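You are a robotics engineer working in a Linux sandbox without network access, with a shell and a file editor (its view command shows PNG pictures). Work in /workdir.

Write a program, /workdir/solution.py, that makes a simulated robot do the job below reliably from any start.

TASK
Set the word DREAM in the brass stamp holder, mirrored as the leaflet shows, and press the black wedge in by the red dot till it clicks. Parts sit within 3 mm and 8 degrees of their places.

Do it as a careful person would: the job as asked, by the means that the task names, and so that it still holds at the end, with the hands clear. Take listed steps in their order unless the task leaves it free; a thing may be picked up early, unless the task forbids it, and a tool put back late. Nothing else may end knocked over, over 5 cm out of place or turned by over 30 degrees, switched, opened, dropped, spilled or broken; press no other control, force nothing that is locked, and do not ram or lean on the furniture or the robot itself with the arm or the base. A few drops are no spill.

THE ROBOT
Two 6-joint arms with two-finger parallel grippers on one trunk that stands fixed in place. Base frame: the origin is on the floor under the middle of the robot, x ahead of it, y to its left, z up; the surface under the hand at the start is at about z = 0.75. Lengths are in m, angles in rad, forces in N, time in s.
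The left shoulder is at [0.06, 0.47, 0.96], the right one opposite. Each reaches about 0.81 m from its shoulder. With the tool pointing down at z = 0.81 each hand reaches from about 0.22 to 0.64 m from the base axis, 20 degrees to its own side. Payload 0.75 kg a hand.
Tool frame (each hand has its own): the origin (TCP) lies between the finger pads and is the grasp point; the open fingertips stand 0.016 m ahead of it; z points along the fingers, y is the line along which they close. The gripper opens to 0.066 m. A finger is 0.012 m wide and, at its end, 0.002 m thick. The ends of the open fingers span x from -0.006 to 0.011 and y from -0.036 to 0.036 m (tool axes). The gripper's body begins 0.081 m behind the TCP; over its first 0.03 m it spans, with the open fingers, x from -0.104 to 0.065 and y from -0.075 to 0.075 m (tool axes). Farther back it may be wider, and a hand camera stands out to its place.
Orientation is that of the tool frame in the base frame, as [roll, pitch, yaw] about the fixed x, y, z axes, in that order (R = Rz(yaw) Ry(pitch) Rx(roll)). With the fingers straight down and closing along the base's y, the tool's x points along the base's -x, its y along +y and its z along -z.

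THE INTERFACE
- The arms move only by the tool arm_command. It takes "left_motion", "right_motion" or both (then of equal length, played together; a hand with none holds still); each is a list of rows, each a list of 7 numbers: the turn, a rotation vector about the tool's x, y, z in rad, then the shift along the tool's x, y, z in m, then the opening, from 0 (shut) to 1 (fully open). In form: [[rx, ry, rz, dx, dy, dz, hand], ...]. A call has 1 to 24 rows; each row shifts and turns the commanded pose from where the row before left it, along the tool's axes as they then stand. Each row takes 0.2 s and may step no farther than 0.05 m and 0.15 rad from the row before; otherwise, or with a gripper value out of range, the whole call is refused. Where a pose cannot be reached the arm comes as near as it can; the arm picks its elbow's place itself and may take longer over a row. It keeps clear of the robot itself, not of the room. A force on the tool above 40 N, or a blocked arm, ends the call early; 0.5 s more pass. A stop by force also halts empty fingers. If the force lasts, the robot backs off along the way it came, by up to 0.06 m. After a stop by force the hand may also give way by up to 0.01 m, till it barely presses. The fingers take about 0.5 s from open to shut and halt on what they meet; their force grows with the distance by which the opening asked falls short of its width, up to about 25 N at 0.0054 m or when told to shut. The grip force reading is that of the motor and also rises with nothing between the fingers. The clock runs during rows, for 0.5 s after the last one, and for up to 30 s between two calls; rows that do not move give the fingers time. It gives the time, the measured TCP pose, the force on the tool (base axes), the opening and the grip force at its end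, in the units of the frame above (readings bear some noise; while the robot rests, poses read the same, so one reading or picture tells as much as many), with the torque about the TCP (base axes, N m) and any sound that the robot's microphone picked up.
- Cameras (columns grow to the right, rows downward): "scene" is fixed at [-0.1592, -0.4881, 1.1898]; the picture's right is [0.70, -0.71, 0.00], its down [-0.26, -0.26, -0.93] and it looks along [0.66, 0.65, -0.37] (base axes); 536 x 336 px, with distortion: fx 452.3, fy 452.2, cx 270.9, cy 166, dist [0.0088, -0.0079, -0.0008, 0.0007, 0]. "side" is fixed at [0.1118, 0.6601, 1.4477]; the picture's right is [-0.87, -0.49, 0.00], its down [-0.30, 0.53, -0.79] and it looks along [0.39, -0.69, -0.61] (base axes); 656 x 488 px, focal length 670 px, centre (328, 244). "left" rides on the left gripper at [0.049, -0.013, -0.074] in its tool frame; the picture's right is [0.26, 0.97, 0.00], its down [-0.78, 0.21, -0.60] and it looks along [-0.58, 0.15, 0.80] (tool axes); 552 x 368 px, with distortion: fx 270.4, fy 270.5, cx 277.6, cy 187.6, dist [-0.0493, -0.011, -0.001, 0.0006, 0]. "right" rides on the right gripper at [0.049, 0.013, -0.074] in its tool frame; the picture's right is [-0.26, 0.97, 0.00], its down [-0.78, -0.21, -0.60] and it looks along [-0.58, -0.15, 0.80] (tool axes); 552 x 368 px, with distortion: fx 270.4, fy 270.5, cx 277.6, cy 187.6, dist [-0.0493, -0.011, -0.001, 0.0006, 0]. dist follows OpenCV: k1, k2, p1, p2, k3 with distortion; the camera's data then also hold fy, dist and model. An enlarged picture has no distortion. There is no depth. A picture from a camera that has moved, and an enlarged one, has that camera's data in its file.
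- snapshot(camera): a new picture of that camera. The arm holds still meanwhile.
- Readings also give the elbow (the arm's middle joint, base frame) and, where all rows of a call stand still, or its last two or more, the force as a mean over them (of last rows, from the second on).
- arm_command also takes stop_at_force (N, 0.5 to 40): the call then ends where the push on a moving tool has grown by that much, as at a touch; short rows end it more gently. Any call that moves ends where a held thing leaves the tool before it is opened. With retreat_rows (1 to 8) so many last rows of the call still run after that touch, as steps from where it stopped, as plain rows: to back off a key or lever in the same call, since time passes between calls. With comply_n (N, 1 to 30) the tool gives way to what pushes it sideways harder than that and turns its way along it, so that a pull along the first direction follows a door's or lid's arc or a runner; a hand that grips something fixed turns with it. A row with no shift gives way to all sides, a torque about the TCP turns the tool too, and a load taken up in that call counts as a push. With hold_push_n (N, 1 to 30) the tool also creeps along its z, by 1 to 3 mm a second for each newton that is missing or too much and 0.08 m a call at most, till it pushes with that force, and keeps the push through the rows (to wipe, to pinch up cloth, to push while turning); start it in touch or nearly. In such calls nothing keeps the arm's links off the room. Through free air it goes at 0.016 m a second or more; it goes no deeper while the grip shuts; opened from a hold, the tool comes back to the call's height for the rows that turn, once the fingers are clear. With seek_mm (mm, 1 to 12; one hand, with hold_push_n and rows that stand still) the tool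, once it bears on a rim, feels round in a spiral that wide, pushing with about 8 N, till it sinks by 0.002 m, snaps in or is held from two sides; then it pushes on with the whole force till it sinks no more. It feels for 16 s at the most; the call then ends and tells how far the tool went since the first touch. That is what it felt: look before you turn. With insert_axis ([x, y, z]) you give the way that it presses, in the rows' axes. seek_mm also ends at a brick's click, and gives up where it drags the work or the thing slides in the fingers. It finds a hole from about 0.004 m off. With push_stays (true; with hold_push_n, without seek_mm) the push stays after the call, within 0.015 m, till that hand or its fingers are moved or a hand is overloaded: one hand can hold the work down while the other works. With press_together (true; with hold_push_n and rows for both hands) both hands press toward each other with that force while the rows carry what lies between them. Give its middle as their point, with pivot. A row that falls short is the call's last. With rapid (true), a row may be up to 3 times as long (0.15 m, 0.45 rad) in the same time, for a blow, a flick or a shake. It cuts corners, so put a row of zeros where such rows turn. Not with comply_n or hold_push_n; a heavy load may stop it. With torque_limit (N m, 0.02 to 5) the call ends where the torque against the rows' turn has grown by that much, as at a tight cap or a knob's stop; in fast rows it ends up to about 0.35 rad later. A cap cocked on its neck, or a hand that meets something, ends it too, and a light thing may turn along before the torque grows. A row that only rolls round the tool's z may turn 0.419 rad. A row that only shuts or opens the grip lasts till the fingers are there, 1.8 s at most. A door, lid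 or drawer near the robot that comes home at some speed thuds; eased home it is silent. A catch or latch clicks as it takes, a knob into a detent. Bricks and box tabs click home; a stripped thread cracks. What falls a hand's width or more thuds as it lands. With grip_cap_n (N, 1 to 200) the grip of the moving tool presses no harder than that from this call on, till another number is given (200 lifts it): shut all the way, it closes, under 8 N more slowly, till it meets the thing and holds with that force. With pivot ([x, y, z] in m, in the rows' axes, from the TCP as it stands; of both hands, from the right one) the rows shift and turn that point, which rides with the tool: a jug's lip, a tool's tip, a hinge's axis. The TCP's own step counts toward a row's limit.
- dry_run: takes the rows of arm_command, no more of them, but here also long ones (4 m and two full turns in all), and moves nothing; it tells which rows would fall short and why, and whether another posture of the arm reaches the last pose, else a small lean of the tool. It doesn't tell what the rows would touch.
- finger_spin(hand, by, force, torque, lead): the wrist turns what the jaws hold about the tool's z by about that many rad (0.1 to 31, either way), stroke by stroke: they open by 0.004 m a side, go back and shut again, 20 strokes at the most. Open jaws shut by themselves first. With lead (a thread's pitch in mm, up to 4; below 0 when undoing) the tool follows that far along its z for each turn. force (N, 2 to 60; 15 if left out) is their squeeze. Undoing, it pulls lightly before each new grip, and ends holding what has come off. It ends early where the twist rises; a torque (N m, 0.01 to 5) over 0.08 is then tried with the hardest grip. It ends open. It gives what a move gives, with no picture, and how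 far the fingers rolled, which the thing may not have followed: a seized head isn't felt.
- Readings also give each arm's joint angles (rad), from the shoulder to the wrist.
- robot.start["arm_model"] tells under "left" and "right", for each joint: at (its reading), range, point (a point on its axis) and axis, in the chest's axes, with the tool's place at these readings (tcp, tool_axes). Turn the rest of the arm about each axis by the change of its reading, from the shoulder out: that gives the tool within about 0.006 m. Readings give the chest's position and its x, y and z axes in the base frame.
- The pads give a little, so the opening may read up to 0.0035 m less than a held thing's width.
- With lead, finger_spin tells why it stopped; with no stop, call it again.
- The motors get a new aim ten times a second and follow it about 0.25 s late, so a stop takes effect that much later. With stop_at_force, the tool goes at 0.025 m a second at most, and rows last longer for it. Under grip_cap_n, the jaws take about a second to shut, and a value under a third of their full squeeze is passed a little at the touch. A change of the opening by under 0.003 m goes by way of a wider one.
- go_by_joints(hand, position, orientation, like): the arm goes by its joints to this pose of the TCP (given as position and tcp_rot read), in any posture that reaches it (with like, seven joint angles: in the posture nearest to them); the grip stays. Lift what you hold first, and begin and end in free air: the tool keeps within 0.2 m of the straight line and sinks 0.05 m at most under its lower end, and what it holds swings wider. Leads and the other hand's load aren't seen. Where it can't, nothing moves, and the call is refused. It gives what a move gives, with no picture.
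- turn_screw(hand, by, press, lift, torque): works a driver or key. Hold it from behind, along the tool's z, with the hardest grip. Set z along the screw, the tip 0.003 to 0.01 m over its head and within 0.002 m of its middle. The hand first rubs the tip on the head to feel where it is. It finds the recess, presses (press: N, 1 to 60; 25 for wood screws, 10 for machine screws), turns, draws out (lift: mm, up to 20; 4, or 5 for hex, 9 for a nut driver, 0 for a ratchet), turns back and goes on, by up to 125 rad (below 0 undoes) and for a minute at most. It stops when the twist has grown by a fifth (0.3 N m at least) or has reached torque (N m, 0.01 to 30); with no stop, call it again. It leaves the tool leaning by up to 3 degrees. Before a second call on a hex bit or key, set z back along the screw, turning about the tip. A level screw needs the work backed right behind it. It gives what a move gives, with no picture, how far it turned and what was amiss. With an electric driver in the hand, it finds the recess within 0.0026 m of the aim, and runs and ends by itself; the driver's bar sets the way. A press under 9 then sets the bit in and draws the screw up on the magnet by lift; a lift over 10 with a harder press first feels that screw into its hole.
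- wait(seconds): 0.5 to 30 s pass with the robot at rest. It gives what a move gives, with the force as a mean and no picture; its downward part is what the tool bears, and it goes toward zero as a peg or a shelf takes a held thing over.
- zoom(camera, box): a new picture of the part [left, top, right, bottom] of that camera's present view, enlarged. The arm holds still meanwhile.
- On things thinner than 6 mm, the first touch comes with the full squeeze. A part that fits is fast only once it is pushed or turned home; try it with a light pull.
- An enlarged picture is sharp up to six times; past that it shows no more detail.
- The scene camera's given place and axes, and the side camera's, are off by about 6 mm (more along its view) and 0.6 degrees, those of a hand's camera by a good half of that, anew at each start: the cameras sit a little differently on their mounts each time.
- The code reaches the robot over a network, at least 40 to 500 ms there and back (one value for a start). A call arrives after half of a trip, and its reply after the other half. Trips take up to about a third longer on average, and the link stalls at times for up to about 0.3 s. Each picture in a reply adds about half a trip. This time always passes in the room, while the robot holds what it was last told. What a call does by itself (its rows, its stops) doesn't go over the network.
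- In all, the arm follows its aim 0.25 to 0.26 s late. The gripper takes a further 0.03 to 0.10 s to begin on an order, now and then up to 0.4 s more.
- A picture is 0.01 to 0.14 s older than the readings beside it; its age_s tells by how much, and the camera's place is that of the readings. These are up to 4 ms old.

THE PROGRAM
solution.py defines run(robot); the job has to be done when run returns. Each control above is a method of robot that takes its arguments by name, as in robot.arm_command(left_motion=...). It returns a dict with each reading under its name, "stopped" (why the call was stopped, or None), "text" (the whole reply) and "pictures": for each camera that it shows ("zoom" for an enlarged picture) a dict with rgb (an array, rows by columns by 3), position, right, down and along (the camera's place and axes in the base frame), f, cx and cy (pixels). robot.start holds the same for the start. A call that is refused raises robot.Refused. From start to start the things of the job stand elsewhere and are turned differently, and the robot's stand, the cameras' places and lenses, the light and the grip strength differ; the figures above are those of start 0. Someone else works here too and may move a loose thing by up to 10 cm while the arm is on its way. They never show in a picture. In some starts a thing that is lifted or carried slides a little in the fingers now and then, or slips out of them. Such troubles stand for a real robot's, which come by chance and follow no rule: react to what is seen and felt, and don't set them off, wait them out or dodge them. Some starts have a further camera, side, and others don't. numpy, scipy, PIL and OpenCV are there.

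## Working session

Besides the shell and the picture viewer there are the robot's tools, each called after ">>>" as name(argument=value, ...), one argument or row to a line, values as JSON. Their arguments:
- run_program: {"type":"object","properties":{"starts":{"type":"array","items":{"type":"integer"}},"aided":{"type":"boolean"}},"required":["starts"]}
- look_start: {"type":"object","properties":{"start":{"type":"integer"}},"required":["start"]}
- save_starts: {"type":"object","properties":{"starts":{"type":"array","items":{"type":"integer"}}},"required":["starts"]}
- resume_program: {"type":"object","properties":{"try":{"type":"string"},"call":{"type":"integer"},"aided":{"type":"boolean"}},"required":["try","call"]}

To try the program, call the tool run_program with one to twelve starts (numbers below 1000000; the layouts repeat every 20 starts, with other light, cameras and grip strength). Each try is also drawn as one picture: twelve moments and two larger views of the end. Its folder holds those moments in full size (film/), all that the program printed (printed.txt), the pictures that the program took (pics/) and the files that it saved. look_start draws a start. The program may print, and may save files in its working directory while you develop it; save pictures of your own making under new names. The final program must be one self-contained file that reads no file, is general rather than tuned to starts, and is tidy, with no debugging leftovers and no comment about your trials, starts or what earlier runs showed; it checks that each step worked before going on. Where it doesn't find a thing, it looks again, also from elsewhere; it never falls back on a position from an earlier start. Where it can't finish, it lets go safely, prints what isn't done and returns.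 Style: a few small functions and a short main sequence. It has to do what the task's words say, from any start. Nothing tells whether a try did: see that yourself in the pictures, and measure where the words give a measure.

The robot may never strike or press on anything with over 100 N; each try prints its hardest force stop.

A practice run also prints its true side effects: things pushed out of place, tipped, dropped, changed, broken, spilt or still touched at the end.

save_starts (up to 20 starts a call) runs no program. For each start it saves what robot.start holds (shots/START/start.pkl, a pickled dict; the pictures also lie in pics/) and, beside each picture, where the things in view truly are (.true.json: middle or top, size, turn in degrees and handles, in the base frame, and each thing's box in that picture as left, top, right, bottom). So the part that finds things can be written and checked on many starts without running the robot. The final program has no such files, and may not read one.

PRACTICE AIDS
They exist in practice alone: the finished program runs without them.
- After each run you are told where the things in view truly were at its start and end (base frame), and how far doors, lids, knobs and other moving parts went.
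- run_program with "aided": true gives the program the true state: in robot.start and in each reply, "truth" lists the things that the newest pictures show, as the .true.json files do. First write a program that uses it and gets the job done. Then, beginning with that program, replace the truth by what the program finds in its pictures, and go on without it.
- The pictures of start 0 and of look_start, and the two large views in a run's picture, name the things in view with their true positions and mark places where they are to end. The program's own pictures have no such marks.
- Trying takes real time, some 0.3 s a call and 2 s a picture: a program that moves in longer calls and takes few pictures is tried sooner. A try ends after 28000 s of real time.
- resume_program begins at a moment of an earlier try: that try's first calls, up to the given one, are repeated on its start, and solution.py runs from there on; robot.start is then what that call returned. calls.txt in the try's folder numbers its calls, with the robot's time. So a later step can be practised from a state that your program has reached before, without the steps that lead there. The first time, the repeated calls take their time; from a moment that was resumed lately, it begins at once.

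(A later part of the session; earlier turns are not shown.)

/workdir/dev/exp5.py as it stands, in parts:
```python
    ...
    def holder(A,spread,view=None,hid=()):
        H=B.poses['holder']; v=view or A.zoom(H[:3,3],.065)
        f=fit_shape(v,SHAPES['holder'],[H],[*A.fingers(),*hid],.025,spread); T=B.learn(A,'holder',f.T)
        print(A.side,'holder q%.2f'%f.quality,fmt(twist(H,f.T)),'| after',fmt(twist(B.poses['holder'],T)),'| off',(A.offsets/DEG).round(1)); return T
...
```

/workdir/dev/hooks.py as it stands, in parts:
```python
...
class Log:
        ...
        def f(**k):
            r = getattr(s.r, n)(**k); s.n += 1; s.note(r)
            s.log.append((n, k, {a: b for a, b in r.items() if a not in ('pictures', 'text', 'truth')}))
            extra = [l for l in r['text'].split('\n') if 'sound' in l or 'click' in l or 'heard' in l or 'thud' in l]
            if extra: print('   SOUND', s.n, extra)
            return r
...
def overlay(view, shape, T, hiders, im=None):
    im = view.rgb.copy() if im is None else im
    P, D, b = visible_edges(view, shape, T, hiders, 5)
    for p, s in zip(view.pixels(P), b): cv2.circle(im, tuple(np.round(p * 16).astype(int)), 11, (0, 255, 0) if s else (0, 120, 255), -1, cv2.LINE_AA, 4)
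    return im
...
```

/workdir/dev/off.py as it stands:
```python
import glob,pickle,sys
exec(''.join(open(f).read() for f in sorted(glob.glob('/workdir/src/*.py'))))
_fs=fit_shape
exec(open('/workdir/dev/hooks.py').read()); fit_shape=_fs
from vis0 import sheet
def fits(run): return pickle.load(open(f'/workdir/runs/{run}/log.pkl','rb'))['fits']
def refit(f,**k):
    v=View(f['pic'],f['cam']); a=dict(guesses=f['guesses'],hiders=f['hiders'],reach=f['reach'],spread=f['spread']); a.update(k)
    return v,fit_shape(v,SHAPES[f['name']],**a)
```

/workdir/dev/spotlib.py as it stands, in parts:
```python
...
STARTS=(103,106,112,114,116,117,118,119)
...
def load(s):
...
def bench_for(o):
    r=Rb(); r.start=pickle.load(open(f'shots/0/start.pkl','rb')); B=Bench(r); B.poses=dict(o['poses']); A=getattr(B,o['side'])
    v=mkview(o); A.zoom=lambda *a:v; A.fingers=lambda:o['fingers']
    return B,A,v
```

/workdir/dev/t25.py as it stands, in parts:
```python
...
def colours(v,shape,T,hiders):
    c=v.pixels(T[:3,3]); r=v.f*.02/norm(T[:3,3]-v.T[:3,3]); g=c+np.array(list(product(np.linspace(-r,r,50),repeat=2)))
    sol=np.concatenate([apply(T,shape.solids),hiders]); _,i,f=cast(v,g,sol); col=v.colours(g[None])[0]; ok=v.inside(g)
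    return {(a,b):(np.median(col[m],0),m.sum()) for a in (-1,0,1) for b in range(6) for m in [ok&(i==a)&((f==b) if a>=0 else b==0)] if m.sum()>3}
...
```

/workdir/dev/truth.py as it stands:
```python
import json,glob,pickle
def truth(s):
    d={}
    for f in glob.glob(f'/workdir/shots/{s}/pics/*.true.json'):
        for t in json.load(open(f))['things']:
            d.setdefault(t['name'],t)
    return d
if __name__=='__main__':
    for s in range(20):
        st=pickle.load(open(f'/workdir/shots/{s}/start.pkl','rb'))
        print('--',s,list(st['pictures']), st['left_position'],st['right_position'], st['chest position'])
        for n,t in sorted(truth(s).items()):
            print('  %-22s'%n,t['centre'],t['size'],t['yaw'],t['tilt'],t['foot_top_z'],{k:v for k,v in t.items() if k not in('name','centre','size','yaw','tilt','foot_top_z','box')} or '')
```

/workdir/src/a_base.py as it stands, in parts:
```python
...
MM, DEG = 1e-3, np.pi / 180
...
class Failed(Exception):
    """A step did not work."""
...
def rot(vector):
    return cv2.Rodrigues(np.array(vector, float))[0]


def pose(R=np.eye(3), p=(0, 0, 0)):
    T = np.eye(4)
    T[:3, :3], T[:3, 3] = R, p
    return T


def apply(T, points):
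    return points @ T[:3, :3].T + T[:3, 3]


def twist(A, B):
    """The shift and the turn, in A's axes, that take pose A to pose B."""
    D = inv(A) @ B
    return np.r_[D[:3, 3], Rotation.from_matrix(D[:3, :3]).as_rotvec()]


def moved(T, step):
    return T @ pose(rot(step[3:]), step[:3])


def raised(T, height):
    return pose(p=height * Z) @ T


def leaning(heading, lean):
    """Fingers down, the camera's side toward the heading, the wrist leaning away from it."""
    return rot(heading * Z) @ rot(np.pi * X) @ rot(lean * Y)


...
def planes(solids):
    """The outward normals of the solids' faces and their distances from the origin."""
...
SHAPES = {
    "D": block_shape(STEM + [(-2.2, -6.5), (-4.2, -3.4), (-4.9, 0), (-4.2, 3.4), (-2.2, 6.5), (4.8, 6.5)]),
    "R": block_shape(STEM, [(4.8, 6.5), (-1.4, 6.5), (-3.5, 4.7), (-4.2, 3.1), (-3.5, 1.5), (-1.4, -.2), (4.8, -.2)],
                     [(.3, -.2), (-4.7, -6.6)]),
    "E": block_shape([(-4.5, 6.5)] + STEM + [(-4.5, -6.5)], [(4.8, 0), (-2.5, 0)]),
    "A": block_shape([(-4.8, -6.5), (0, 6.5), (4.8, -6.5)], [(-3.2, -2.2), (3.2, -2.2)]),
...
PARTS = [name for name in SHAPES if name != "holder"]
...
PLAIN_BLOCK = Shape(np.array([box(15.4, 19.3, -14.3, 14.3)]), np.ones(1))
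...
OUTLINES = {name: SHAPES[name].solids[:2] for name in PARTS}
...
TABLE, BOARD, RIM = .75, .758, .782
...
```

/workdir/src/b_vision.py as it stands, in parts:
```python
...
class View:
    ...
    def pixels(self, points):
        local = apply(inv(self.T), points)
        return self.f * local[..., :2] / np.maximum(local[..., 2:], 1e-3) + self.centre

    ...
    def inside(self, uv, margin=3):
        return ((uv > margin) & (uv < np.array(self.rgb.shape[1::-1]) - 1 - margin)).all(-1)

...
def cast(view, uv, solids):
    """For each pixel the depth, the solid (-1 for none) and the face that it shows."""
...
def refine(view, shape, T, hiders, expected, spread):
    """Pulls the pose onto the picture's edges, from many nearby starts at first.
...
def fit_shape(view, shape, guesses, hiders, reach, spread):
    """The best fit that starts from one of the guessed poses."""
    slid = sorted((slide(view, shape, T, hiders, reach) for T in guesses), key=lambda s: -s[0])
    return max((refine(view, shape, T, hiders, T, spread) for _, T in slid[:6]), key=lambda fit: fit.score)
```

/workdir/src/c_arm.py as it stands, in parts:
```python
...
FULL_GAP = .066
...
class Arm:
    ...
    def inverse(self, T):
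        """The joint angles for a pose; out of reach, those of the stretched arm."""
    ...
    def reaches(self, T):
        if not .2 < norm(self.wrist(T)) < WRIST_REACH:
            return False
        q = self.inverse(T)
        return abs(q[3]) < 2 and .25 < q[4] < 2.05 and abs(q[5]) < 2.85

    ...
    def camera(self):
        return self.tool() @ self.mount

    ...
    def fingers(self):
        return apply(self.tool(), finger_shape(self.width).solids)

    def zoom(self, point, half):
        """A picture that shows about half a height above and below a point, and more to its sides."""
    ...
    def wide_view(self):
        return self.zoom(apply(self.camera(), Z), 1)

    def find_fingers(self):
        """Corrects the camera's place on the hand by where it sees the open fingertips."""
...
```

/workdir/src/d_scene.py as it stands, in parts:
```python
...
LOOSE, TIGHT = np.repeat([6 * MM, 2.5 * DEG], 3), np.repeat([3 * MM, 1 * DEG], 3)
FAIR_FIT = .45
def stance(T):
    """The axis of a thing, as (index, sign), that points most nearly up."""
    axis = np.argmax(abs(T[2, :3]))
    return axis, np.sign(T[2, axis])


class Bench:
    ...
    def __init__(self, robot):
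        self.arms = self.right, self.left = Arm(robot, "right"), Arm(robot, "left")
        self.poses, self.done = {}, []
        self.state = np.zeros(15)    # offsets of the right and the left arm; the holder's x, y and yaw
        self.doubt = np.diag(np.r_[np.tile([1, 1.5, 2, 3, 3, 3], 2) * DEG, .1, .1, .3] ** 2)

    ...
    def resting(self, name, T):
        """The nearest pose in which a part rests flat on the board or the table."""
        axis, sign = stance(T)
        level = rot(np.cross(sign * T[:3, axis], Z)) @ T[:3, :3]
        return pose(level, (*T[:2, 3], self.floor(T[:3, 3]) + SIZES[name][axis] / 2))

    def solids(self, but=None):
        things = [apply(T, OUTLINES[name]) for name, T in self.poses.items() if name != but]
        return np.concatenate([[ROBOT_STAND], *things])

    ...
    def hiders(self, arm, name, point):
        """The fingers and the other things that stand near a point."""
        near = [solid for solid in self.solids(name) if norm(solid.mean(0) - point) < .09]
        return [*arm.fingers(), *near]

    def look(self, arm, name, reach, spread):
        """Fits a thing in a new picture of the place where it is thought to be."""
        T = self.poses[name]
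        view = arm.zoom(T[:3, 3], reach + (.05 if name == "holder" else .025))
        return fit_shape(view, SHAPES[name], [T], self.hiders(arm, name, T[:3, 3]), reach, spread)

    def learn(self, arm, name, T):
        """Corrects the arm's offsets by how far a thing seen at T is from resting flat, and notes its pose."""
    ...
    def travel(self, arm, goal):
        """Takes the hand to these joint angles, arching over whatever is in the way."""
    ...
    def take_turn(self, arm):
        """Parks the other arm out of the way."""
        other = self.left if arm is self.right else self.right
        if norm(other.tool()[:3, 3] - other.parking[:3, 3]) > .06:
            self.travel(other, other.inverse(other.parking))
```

View /workdir/view/a.png

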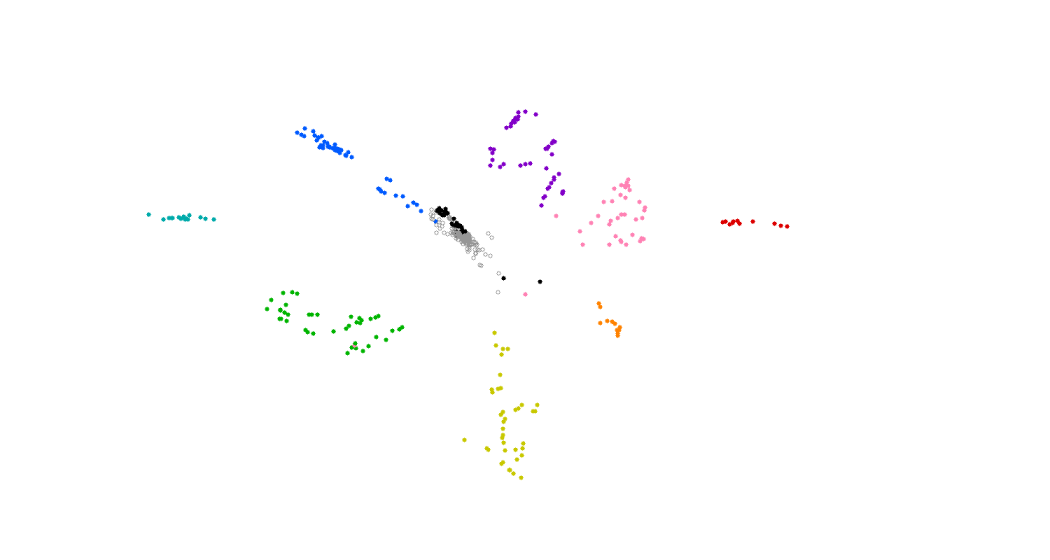

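```bash
cd /workdir && cat > src/e_survey.py <<'E'


# ---------------------------------------------------------------- finding things

HALF_TURNS = [pose(rot(np.pi * axis)) for axis in (0 * X, Z, X, Y)]
STANCES = [rot(np.pi / 2 * axis) for axis in (0 * X, X, Y, -X, -Y, 2 * X)]
TABLE_GRID = np.stack(np.meshgrid(np.arange(.19, .8, .0015), np.arange(-.5, .48, .0015), TABLE + .018), -1)[:, :, 0]
LOOKOUT_SPINS = 0, -.9, .9, -1.9, 1.9

# Colours, as the logarithms of red and of blue over green.
PAINTS = {"D": (.43, -.03), "R": (.15, -.8), "E": (-.22, -.41), "A": (-.25, .2), "M": (.22, .19),
          "P": (.41, -.43), "F": (-.61, -.03), "K": (.71, -.05), "wedge": (0, -.02), "face": (.05, -.1)}


def tints(colours):
    return np.log((colours[..., ::2] + 8) / (colours[..., 1:2] + 8))


def find_border(arm, view, pairs, xs, ys, yaws):
    """The pose on the table at which the first point of each pair looks bluest beside the second."""
    hidden = np.zeros(view.rgb.shape[:2], np.uint8)
    for finger in arm.fingers():
        cv2.fillConvexPoly(hidden, cv2.convexHull(view.pixels(finger).clip(-9999, 9999).astype(np.int32)), 1)
    blueness = np.where(cv2.dilate(hidden, None, iterations=6), np.float32("nan"), np.diff(tints(view.image))[..., 0])
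    places, found = np.array(list(product(xs, ys, [TABLE]))), []
    for yaw in yaws:
        uv = view.pixels(MM * np.reshape(pairs, (-1, 3)) @ rot(yaw * Z).T + places[:, None]).astype(np.float32)
        seen = cv2.remap(blueness, uv[..., 0], uv[..., 1], cv2.INTER_NEAREST, borderValue=np.nan)
        scores = np.nansum(np.clip(seen[:, ::2] - seen[:, 1::2], -.3, .3), 1)
        found.append((scores.max(), pose(rot(yaw * Z), places[scores.argmax()])))
    return max(found, key=lambda f: f[0])


def find_holder(bench, arm, view):
    """Finds the grey board, then the holder at its middle."""
    pairs = [[(x, s * 80, 8), (x, s * 120, 0)] for x in range(-200, 201, 40) for s in (-1, 1)]
    pairs += [[(s * 210, y, 8), (s * 250, y, 0)] for y in range(-75, 76, 30) for s in (-1, 1)]
    pairs += [[(1.7 * x, s * 55, 8), (x, s * 10, 25)] for x in range(-48, 49, 12) for s in (-1, 1)]
    yaws = np.arange(-125, -54, 5) * DEG
    _, T = find_border(arm, view, pairs, np.arange(.3, .75, .01), np.arange(-.35, .35, .01), yaws)
    T = raised(T, RIM - TABLE)
    guesses = [moved(T, np.r_[0, 0, dz, 0, 0, turn * DEG]) for dz in (-.02, 0, .02) for turn in (-7, 0, 7)]
    fit = fit_shape(arm.zoom(T[:3, 3], .08), SHAPES["holder"], guesses, arm.fingers(), .03, 2 * LOOSE)
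    if fit.quality > FAIR_FIT:
        if "holder" not in bench.poses:
            bench.state[12:] = *fit.T[:2, 3], np.arctan2(fit.T[1, 0], fit.T[0, 0])
        bench.learn(arm, "holder", fit.T)
    return fit.quality > FAIR_FIT


def find_leaflet(bench, arm, view):
    """Finds the leaflet by its lower border, and keeps the pose from the clearest view."""
    pairs = [[(x, -92, 7), (x, -104, 0)] for x in range(-200, 201, 20)]
    pairs += [[(s * 203, -96 + .53 * z, z), (s * 218, -96 + .53 * z, z)] for z in range(10, 90, 10) for s in (-1, 1)]
    yaws = np.arange(-114, -65, 2) * DEG
    score, T = find_border(arm, view, pairs, np.arange(.62, .95, .005), np.arange(-.35, .35, .008), yaws)
    if score > bench.leaflet_score:
        bench.leaflet_score, bench.poses["leaflet"] = score, T


def grounded(bench, view, name, T):
    """Slides a part along the line of sight to where it rests."""
    sight = T[:3, 3] - view.T[:3, 3]
    return bench.resting(name, pose(p=sight * (bench.resting(name, T)[2, 3] - T[2, 3]) / sight[2]) @ T)


def paint_error(view, name, T, hiders):
    """How far the colours of a part's body and face are from those that it should have."""
    across = np.linspace(-.02, .02, 50) * view.f / norm(T[:3, 3] - view.T[:3, 3])
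    uv = view.pixels(T[:3, 3]) + np.array(list(product(across, across)))
    solid = np.where(view.inside(uv), cast(view, uv, np.array([*apply(T, SHAPES[name].solids), *hiders]))[1], -1)
    seen, paints = tints(view.colours(uv[None])[0]), (PAINTS[name], PAINTS[name if name == "wedge" else "face"])
    return sum(norm(np.median(seen[solid == k], 0) - paints[k]) ** 2 for k in (0, 1) if np.sum(solid == k) > 3)


def identify(bench, arm, point, hiders):
    """The name and the pose of the part near a point, told by its edges, letter and colour, or None."""
    view = arm.zoom(point, .04)

    def placed(name, shape):
        turns = [rot(yaw * Z) @ R for yaw in np.arange(12) * np.pi / 12 for R in STANCES[:3 + 3 * (name == "wedge")]]
        guesses = [grounded(bench, view, name, pose(R, point)) for R in turns]
        return grounded(bench, view, name, fit_shape(view, shape, guesses, hiders, .02, LOOSE).T)

    block, fits = placed("D", PLAIN_BLOCK), []
    letters = sorted(PARTS[:-1], key=lambda name: paint_error(view, name, block, hiders))[:4]
    for name, T in [("wedge", placed("wedge", SHAPES["wedge"])), *product(letters, block @ np.array(HALF_TURNS))]:
        fit = refine(view, SHAPES[name], T, hiders, T, LOOSE)
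        fits.append((fit.score - 200 * paint_error(view, name, fit.T, hiders), name, fit))
    score, name, fit = max(fits, key=lambda f: f[0])
    return (name, fit.T) if score > 25 and fit.quality > .55 else (None, None)


def notice_parts(bench, arm, view):
    """Looks closer wherever the picture shows something small that is none of the known things."""
    above = np.log(view.colours(view.pixels(TABLE_GRID)) + 10)
    strength = cv2.blur(sum(cv2.cornerMinEigenVal(channel, 11) for channel in cv2.split(above)), (9, 9))
    peaks = (strength == cv2.dilate(strength, np.ones((15, 15)))) & (strength > .01)
    ring = np.array([rot(k * np.pi / 4 * Z) @ X for k in range(8)])
    for point in TABLE_GRID[peaks][np.argsort(-strength[peaks])]:
        wide, close = view.pixels(point + .016 * ring), view.pixels(point + .007 * ring)
        covered = (cast(view, wide, arm.fingers())[1] >= 0).any() or (cast(view, close, bench.solids())[1] >= 0).any()
        if view.inside(wide).all() and not covered:
            name, T = identify(bench, arm, point, bench.hiders(arm, None, point))
            if name and name not in bench.done:
                bench.learn(arm, name, T)


def lookout(arm, spin, height=1.05):
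    q = arm.inverse(pose(leaning(0, 0), (.39, np.sign(arm.shoulder[1]) * .15, height)))
    return np.r_[q[:5], spin]


def calibrate(bench, arm):
    """Finds the holder and the leaflet, and learns the arm's offsets from several views of the holder."""
    bench.take_turn(arm)
    for spin in LOOKOUT_SPINS:
        bench.travel(arm, lookout(arm, spin))
        if spin == 0:
            arm.find_fingers()
        view = arm.wide_view()
        if find_holder(bench, arm, view):
            break
    else:
        raise Failed("the holder is not in sight")
    view.T, bench.leaflet_score = arm.camera(), 0
    find_leaflet(bench, arm, view)
    for turn, lean in (180, -25), (40, 35), (-40, 35):
        middle = bench.poses["holder"][:3, 3]
        R = leaning(np.arctan2(*(middle - arm.shoulder)[1::-1]) + turn * DEG, lean * DEG)
        views = [pose(R, middle - R @ (-.08 * far, 0, far)) for far in (.13, .17, .21, .25)]
        for T in [T for T in views if arm.reaches(T)][:1]:
            bench.travel(arm, arm.inverse(T))
            fit = bench.look(arm, "holder", .025, 1.5 * LOOSE)
            if fit.quality > FAIR_FIT:
                bench.learn(arm, "holder", fit.T)
    bench.leaflet_score = 0


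def survey(bench, height=1.05):
    """Looks over the table with one arm after the other, until all parts are known."""
    for arm in bench.arms:
        for spin in LOOKOUT_SPINS:
            if all(name in bench.poses for name in PARTS):
                return
            bench.take_turn(arm)
            arm.gap = FULL_GAP
            bench.travel(arm, lookout(arm, spin, height))
            view = arm.wide_view()
            if abs(spin) < 1:
                find_leaflet(bench, arm, view)
            notice_parts(bench, arm, view)
E
sed -i 's/self.poses, self.done = {}, \[\]/self.poses, self.done, self.leaflet_score = {}, [], 0/' src/d_scene.py
cat > dev/t28.py <<'E'
from spotlib import *
from multiprocessing import Pool
cv2.setNumThreads(1)
def job(o):
    B,A,v=bench_for(o); t=time.process_time()
    return identify(B,A,o['point'],B.hiders(A,None,o['point'])),time.process_time()-t
al=[]; seen=set(); hard={(103,64),(106,72),(112,35),(112,51),(114,34),(116,34),(117,61),(119,33),(118,64),(118,5),(112,56)}
for s in STARTS:
    for k,o in enumerate(load(s)):
        o['key']=(s,k); key=(s,o['side'],o['spin'],o['label'] or k); n=o['label']
        if (s,k) not in hard:
            if o['strength']<(.01 if n else .005) or key in seen or (n and not o['lying'][n] and (k%4 or n in 'PFK')): continue
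        seen.add(key); al.append(o)
print(len(al))
with Pool(2) as P: out=P.map(job,al,4)
print('t',np.mean([o[1] for o in out])); bad=[]; cap={}
for o,((n,T),_) in zip(al,out):
    ok=n==o['label']; B,A,v=bench_for(o); e=ang=0
    if ok and n:
        G=B.resting(n,T); e=norm((G-o['true'][n])[:3,3])/MM; ang=norm(twist(o['true'][n],G)[3:])/DEG
        if n=='wedge': ang=min(ang,abs(180-ang))
        ok=e<14 and ((stance(G)[0]!=2) if o['lying'][n] else ang<8)
        if o['lying'][n]: cap.setdefault((o['s'],n),[]).append('%d%+d:%d'%(*stance(G),np.arctan2(G[1,2],G[0,2])/DEG))
    if not ok:
        print(o['key'],o['label'],'->',n,'e%.0f a%.0f'%(e,ang),'%.3f'%o['strength'],end='; ')
        im=overlay(v,SHAPES[n],T,[]) if n else v.rgb; bad.append(cv2.resize(im,(300,200),interpolation=cv2.INTER_AREA))
print()
for k,c in cap.items(): print(k,*c)
bad=bad[:20]; bad+=[bad[0]*0]*(-len(bad)%5)
cv2.imwrite('view/a.png',np.vstack([np.hstack(bad[k:k+5]) for k in range(0,len(bad),5)])[...,::-1])
E
time OMP_NUM_THREADS=1 OPENBLAS_NUM_THREADS=1 python3 dev/t28.py
```

```text
140
t 1.637396848892857
(103, 64) R -> R e6 a180 0.036; (112, 35) wedge -> None e0 a0 0.122; (114, 34) D -> E e0 a0 0.109; (116, 63) D -> M e0 a0 0.030; (116, 79) D -> M e0 a0 0.043; (117, 51) None -> wedge e0 a0 0.006; (117, 61) M -> M e5 a178 0.032; (117, 63) None -> wedge e0 a0 0.015; (117, 79) None -> wedge e0 a0 0.019; (118, 16) wedge -> None e0 a0 0.087; (118, 39) R -> None e0 a0 0.034; (118, 64) R -> None e0 a0 0.039; (119, 9) E -> None e0 a0 0.023; (119, 16) E -> F e0 a0 0.035; (119, 33) D -> None e0 a0 0.079; 
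(103, 'R') 1+1:169 1+1:169 1+1:169 1+1:169 2-1:-90 1+1:168
(106, 'A') 1+1:-170 1+1:-171 1+1:-171 1+1:-170 1+1:-171 1+1:8 1+1:-171
(112, 'E') 0+1:-7 0+1:-7 0-1:-6 0+1:-6 0+1:-6
(114, 'A') 0+1:162 0+1:162 0+1:162 0+1:162 0+1:162 0+1:162 0+1:162
(116, 'D') 0+1:-86 0-1:-86 0-1:-86
(117, 'wedge') 0+1:-170 0+1:-169 0+1:-170 0+1:-170 0+1:-170 0+1:-170
(118, 'R') 0+1:-13 0-1:-13 0-1:-13
(119, 'E') 1+1:-160 1+1:-160 1+1:-160 1+1:-161
real	2m21.305s
user	3m52.284s
sys	0m2.012s
```

View /workdir/view/a.png

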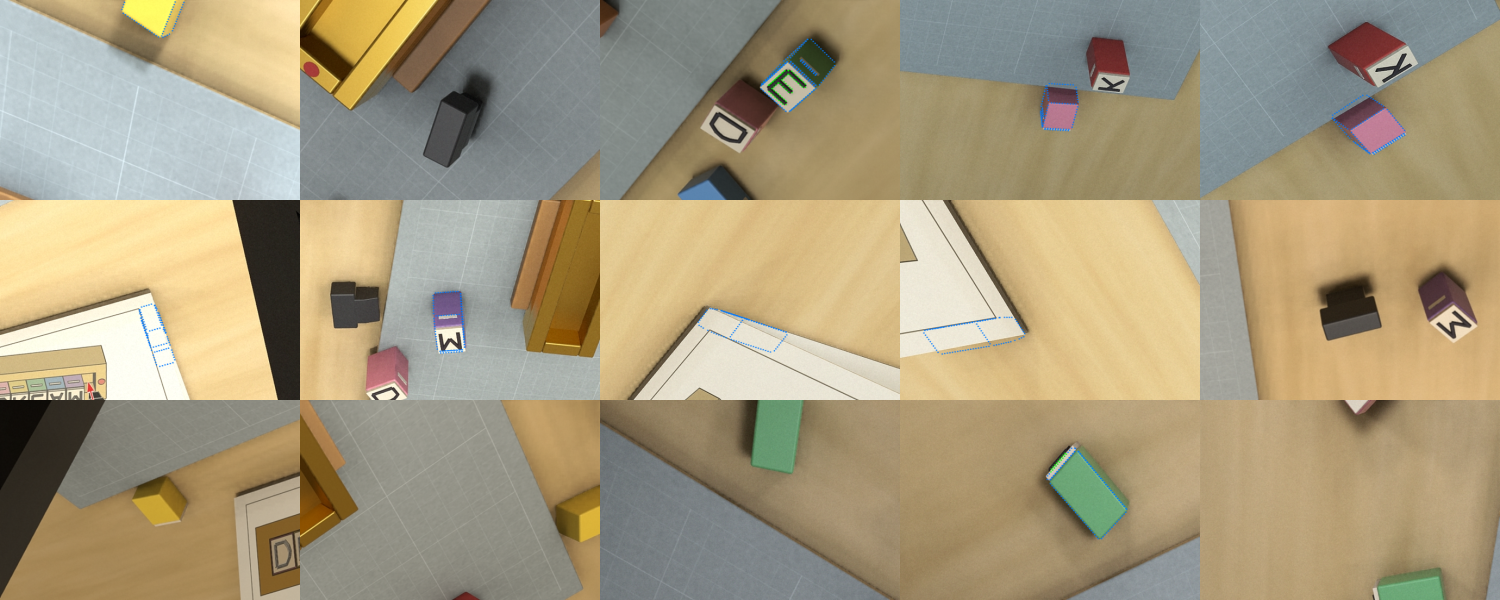

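```bash
cd /workdir && cat > dev/t29.py <<'E'
from spotlib import *
D={(s,k):o for s in STARTS for k,o in enumerate(load(s))}; out=pickle.load(open('dev/ident.pkl','rb')); st={}
for r in out:
    o=D[r['key']]; n=o['label']
    if not n or not r['col'] or n=='wedge': continue
    f=max([r['res'][n,k] for k in range(4) if (n,k) in r['res']] or [r['res']['D0']],key=lambda f:f[0])
    if f[1]<.6: continue
    N=planes(apply(f[2],SHAPES[n].solids[:1]))[0][0]
    for (a,b),(c,m) in r['col'].items():
        if a==0 and m>20: st.setdefault((n,'up' if N[b][2]>.7 else 'board' if f[2][2,3]>.769 else 'table'),[]).append(tints(c))
for k in sorted(st): print(k,len(st[k]),np.percentile(st[k],[50,3,97],axis=0).round(2).tolist())
o=D[118,16]; B,A,v=bench_for(o); print(o['dist'],[ (r['res']['wedge0'][:2]) for r in out if r['key']==(118,16)], D[112,35]['dist'])
E
python3 dev/t29.py
```

```text
('A', 'board') 25 [[-0.24, 0.2], [-0.35, -0.01], [-0.03, 0.3]]
('A', 'table') 49 [[-0.11, 0.04], [-0.3, -0.07], [-0.0, 0.28]]
('A', 'up') 18 [[-0.29, 0.25], [-0.4, 0.02], [-0.02, 0.3]]
('D', 'board') 13 [[0.43, 0.03], [0.33, -0.13], [0.47, 0.13]]
('D', 'table') 54 [[0.43, -0.07], [0.11, -0.27], [0.51, 0.13]]
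('D', 'up') 7 [[0.4, 0.14], [0.2, -0.14], [0.44, 0.16]]
('E', 'table') 71 [[-0.18, -0.42], [-0.4, -0.57], [-0.05, -0.34]]
('E', 'up') 13 [[-0.41, -0.35], [-0.44, -0.38], [-0.21, -0.28]]
('F', 'board') 29 [[-0.64, -0.05], [-0.73, -0.1], [-0.33, 0.01]]
('K', 'board') 22 [[0.71, -0.05], [0.45, -0.1], [0.86, -0.01]]
('M', 'board') 42 [[0.16, 0.21], [0.08, 0.09], [0.28, 0.39]]
('M', 'table') 36 [[0.26, 0.12], [0.21, -0.04], [0.36, 0.3]]
('M', 'up') 5 [[0.13, 0.09], [0.1, 0.04], [0.17, 0.22]]
('P', 'board') 22 [[0.41, -0.43], [0.33, -0.55], [0.47, -0.31]]
('R', 'board') 38 [[0.15, -0.74], [0.05, -0.93], [0.22, -0.4]]
('R', 'table') 30 [[0.21, -0.87], [0.15, -1.07], [0.27, -0.6]]
('R', 'up') 12 [[0.12, -0.89], [0.03, -1.06], [0.2, -0.54]]
0.003333163915391789 [(np.float64(55.591912721079495), np.float64(0.7470850908648535))] 0.005804392521540565
```

```bash
cd /workdir && python3 - <<'E'
p='/workdir/src/e_survey.py'; s=open(p).read()
a=s.index('# Colours, as'); b=s.index('def tints')
s=s[:a]+'''# Colours in the light and in the shade, as the logarithms of red and of blue over green.
PAINTS = {"D": [(.4, .14), (.48, -.15)], "R": [(.1, -.6), (.22, -1)], "E": [(-.42, -.35), (-.08, -.47)],
          "A": [(-.35, .29), (-.07, .01)], "M": [(.14, .36), (.29, .05)], "P": [(.38, -.36), (.45, -.52)],
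          "F": [(-.7, -.03), (-.5, -.07)], "K": [(.68, -.04), (.84, -.06)], "wedge": [(-.03, .02), (.17, -.2)],
          "face": [(0, -.04), (.15, -.2)]}


'''+s[b:]
a=s.index('    seen, paints = tints'); b=s.index('def identify')
s=s[:a]+'''    colours = view.colours(uv[None])[0]
    patches = zip((name, "wedge" if name == "wedge" else "face"), (colours[solid == 0], colours[solid == 1]))
    if name == "wedge" and colours[solid == 0].sum() > .85 * np.median(colours.sum(1)) * np.sum(solid == 0):
        return 1
    return sum(norm(np.linspace(*PAINTS[paint], 9) - np.median(tints(patch), 0), axis=1).min() ** 2
               for paint, patch in patches if len(patch) > 3)


'''+s[b:]
s=s.replace('''    return (name, fit.T) if score > 25 and fit.quality > .55 else (None, None)''','''    whole = view.inside(view.pixels(apply(fit.T, OUTLINES[name]))).all()
    return (name, fit.T) if whole and score > 25 and fit.quality > .55 else (None, None)''')
s=s.replace("fit.score - 200 * paint_error","fit.score - 400 * paint_error")
open(p,'w').write(s)
E
sed -i 's/hard={/hard={(118,16),(119,16),(116,63),(116,79),(118,39),/' dev/t28.py
time OMP_NUM_THREADS=1 OPENBLAS_NUM_THREADS=1 python3 dev/t28.py
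```

```text
140
t 1.6278420208
(103, 64) R -> None e0 a0 0.036; (106, 72) A -> None e0 a0 0.034; (106, 76) wedge -> None e0 a0 0.063; (112, 12) A -> None e0 a0 0.184; (112, 35) wedge -> None e0 a0 0.122; (114, 28) wedge -> None e0 a0 0.041; (114, 34) D -> E e0 a0 0.109; (116, 34) E -> None e0 a0 0.130; (117, 7) wedge -> None e0 a0 0.039; (117, 16) wedge -> A e0 a0 0.036; (117, 28) wedge -> A e0 a0 0.035; (117, 33) wedge -> None e0 a0 0.041; (117, 45) wedge -> None e0 a0 0.054; (117, 61) M -> M e5 a178 0.032; (118, 64) R -> None e0 a0 0.039; (119, 9) E -> None e0 a0 0.023; (119, 29) E -> None e0 a0 0.046; (119, 33) D -> None e0 a0 0.079; 
(103, 'R') 1+1:169 1+1:169 1+1:169 1+1:169 1+1:168
(106, 'A') 1+1:-170 1+1:-171 1+1:-171 1+1:-170 1+1:-171 1+1:-171
(112, 'E') 0+1:-7 0+1:-7 0-1:-6 0+1:-6 0+1:-6
(114, 'A') 0+1:162 0+1:162 0+1:162 0+1:162 0+1:162 0+1:162 0+1:162
(116, 'D') 0+1:-86 0-1:-86 0-1:-86 0-1:-85 0+1:-85
(117, 'wedge') 0+1:-170
(118, 'R') 0+1:-13 0-1:-13 0-1:-13 0-1:-13
(119, 'E') 1+1:-160 1+1:-160 1+1:-160 1+1:-161
real	2m12.473s
user	3m50.573s
sys	0m2.015s
```

```bash
cd /workdir && cat > dev/t30.py <<'E'
from spotlib import *
D={(s,k):o for s in STARTS for k,o in enumerate(load(s))}; out=pickle.load(open('dev/ident.pkl','rb')); rs=[]; ims=[]
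for r in out:
    o=D[r['key']]
    if o['label']!='wedge': continue
    B,A,v=bench_for(o); T=r['res']['wedge0'][2]; hid=B.hiders(A,None,o['point'])
    across = np.linspace(-.025, .025, 50) * v.f / norm(T[:3, 3] - v.T[:3, 3]); uv = v.pixels(T[:3, 3]) + np.array(list(product(across, across)))
    solid=cast(v,uv,np.array([*apply(T,SHAPES['wedge'].solids),*hid]))[1]; c=v.colours(uv[None])[0].sum(1)
    rs.append(round(float(c[solid==0].mean()/np.percentile(c[solid<0],75)),2))
    if r['key'] in((112,35),(117,16),(117,45),(106,76)): print(r['key'],rs[-1],r['res']['wedge0'][:2],tints(np.median(v.colours(uv[None])[0][solid==0],0))); ims.append(overlay(v,SHAPES['wedge'],T,hid)[60:310,90:460])
print(sorted(rs)); cv2.imwrite('view/a.png',np.hstack(ims)[...,::-1])
E
python3 dev/t30.py
```

```text
(112, 35) 0.89 (np.float64(62.19503330671412), np.float64(0.6563794744173108)) [ 0.23917578 -0.25928584]
(117, 16) 0.5 (np.float64(71.5568153808556), np.float64(0.7169580275941313)) [ 0.02392459 -0.0325251 ]
(117, 45) 0.59 (np.float64(100.62829700364448), np.float64(0.8824248518711347)) [ 0.01768393 -0.0232571 ]
[0.32, 0.32, 0.32, 0.33, 0.33, 0.33, 0.33, 0.34, 0.34, 0.35, 0.35, 0.35, 0.35, 0.36, 0.38, 0.38, 0.39, 0.4, 0.41, 0.41, 0.41, 0.43, 0.43, 0.43, 0.44, 0.44, 0.45, 0.46, 0.46, 0.47, 0.47, 0.47, 0.47, 0.48, 0.48, 0.49, 0.5, 0.5, 0.51, 0.54, 0.54, 0.54, 0.55, 0.56, 0.58, 0.58, 0.59, 0.6, 0.61, 0.89]
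```

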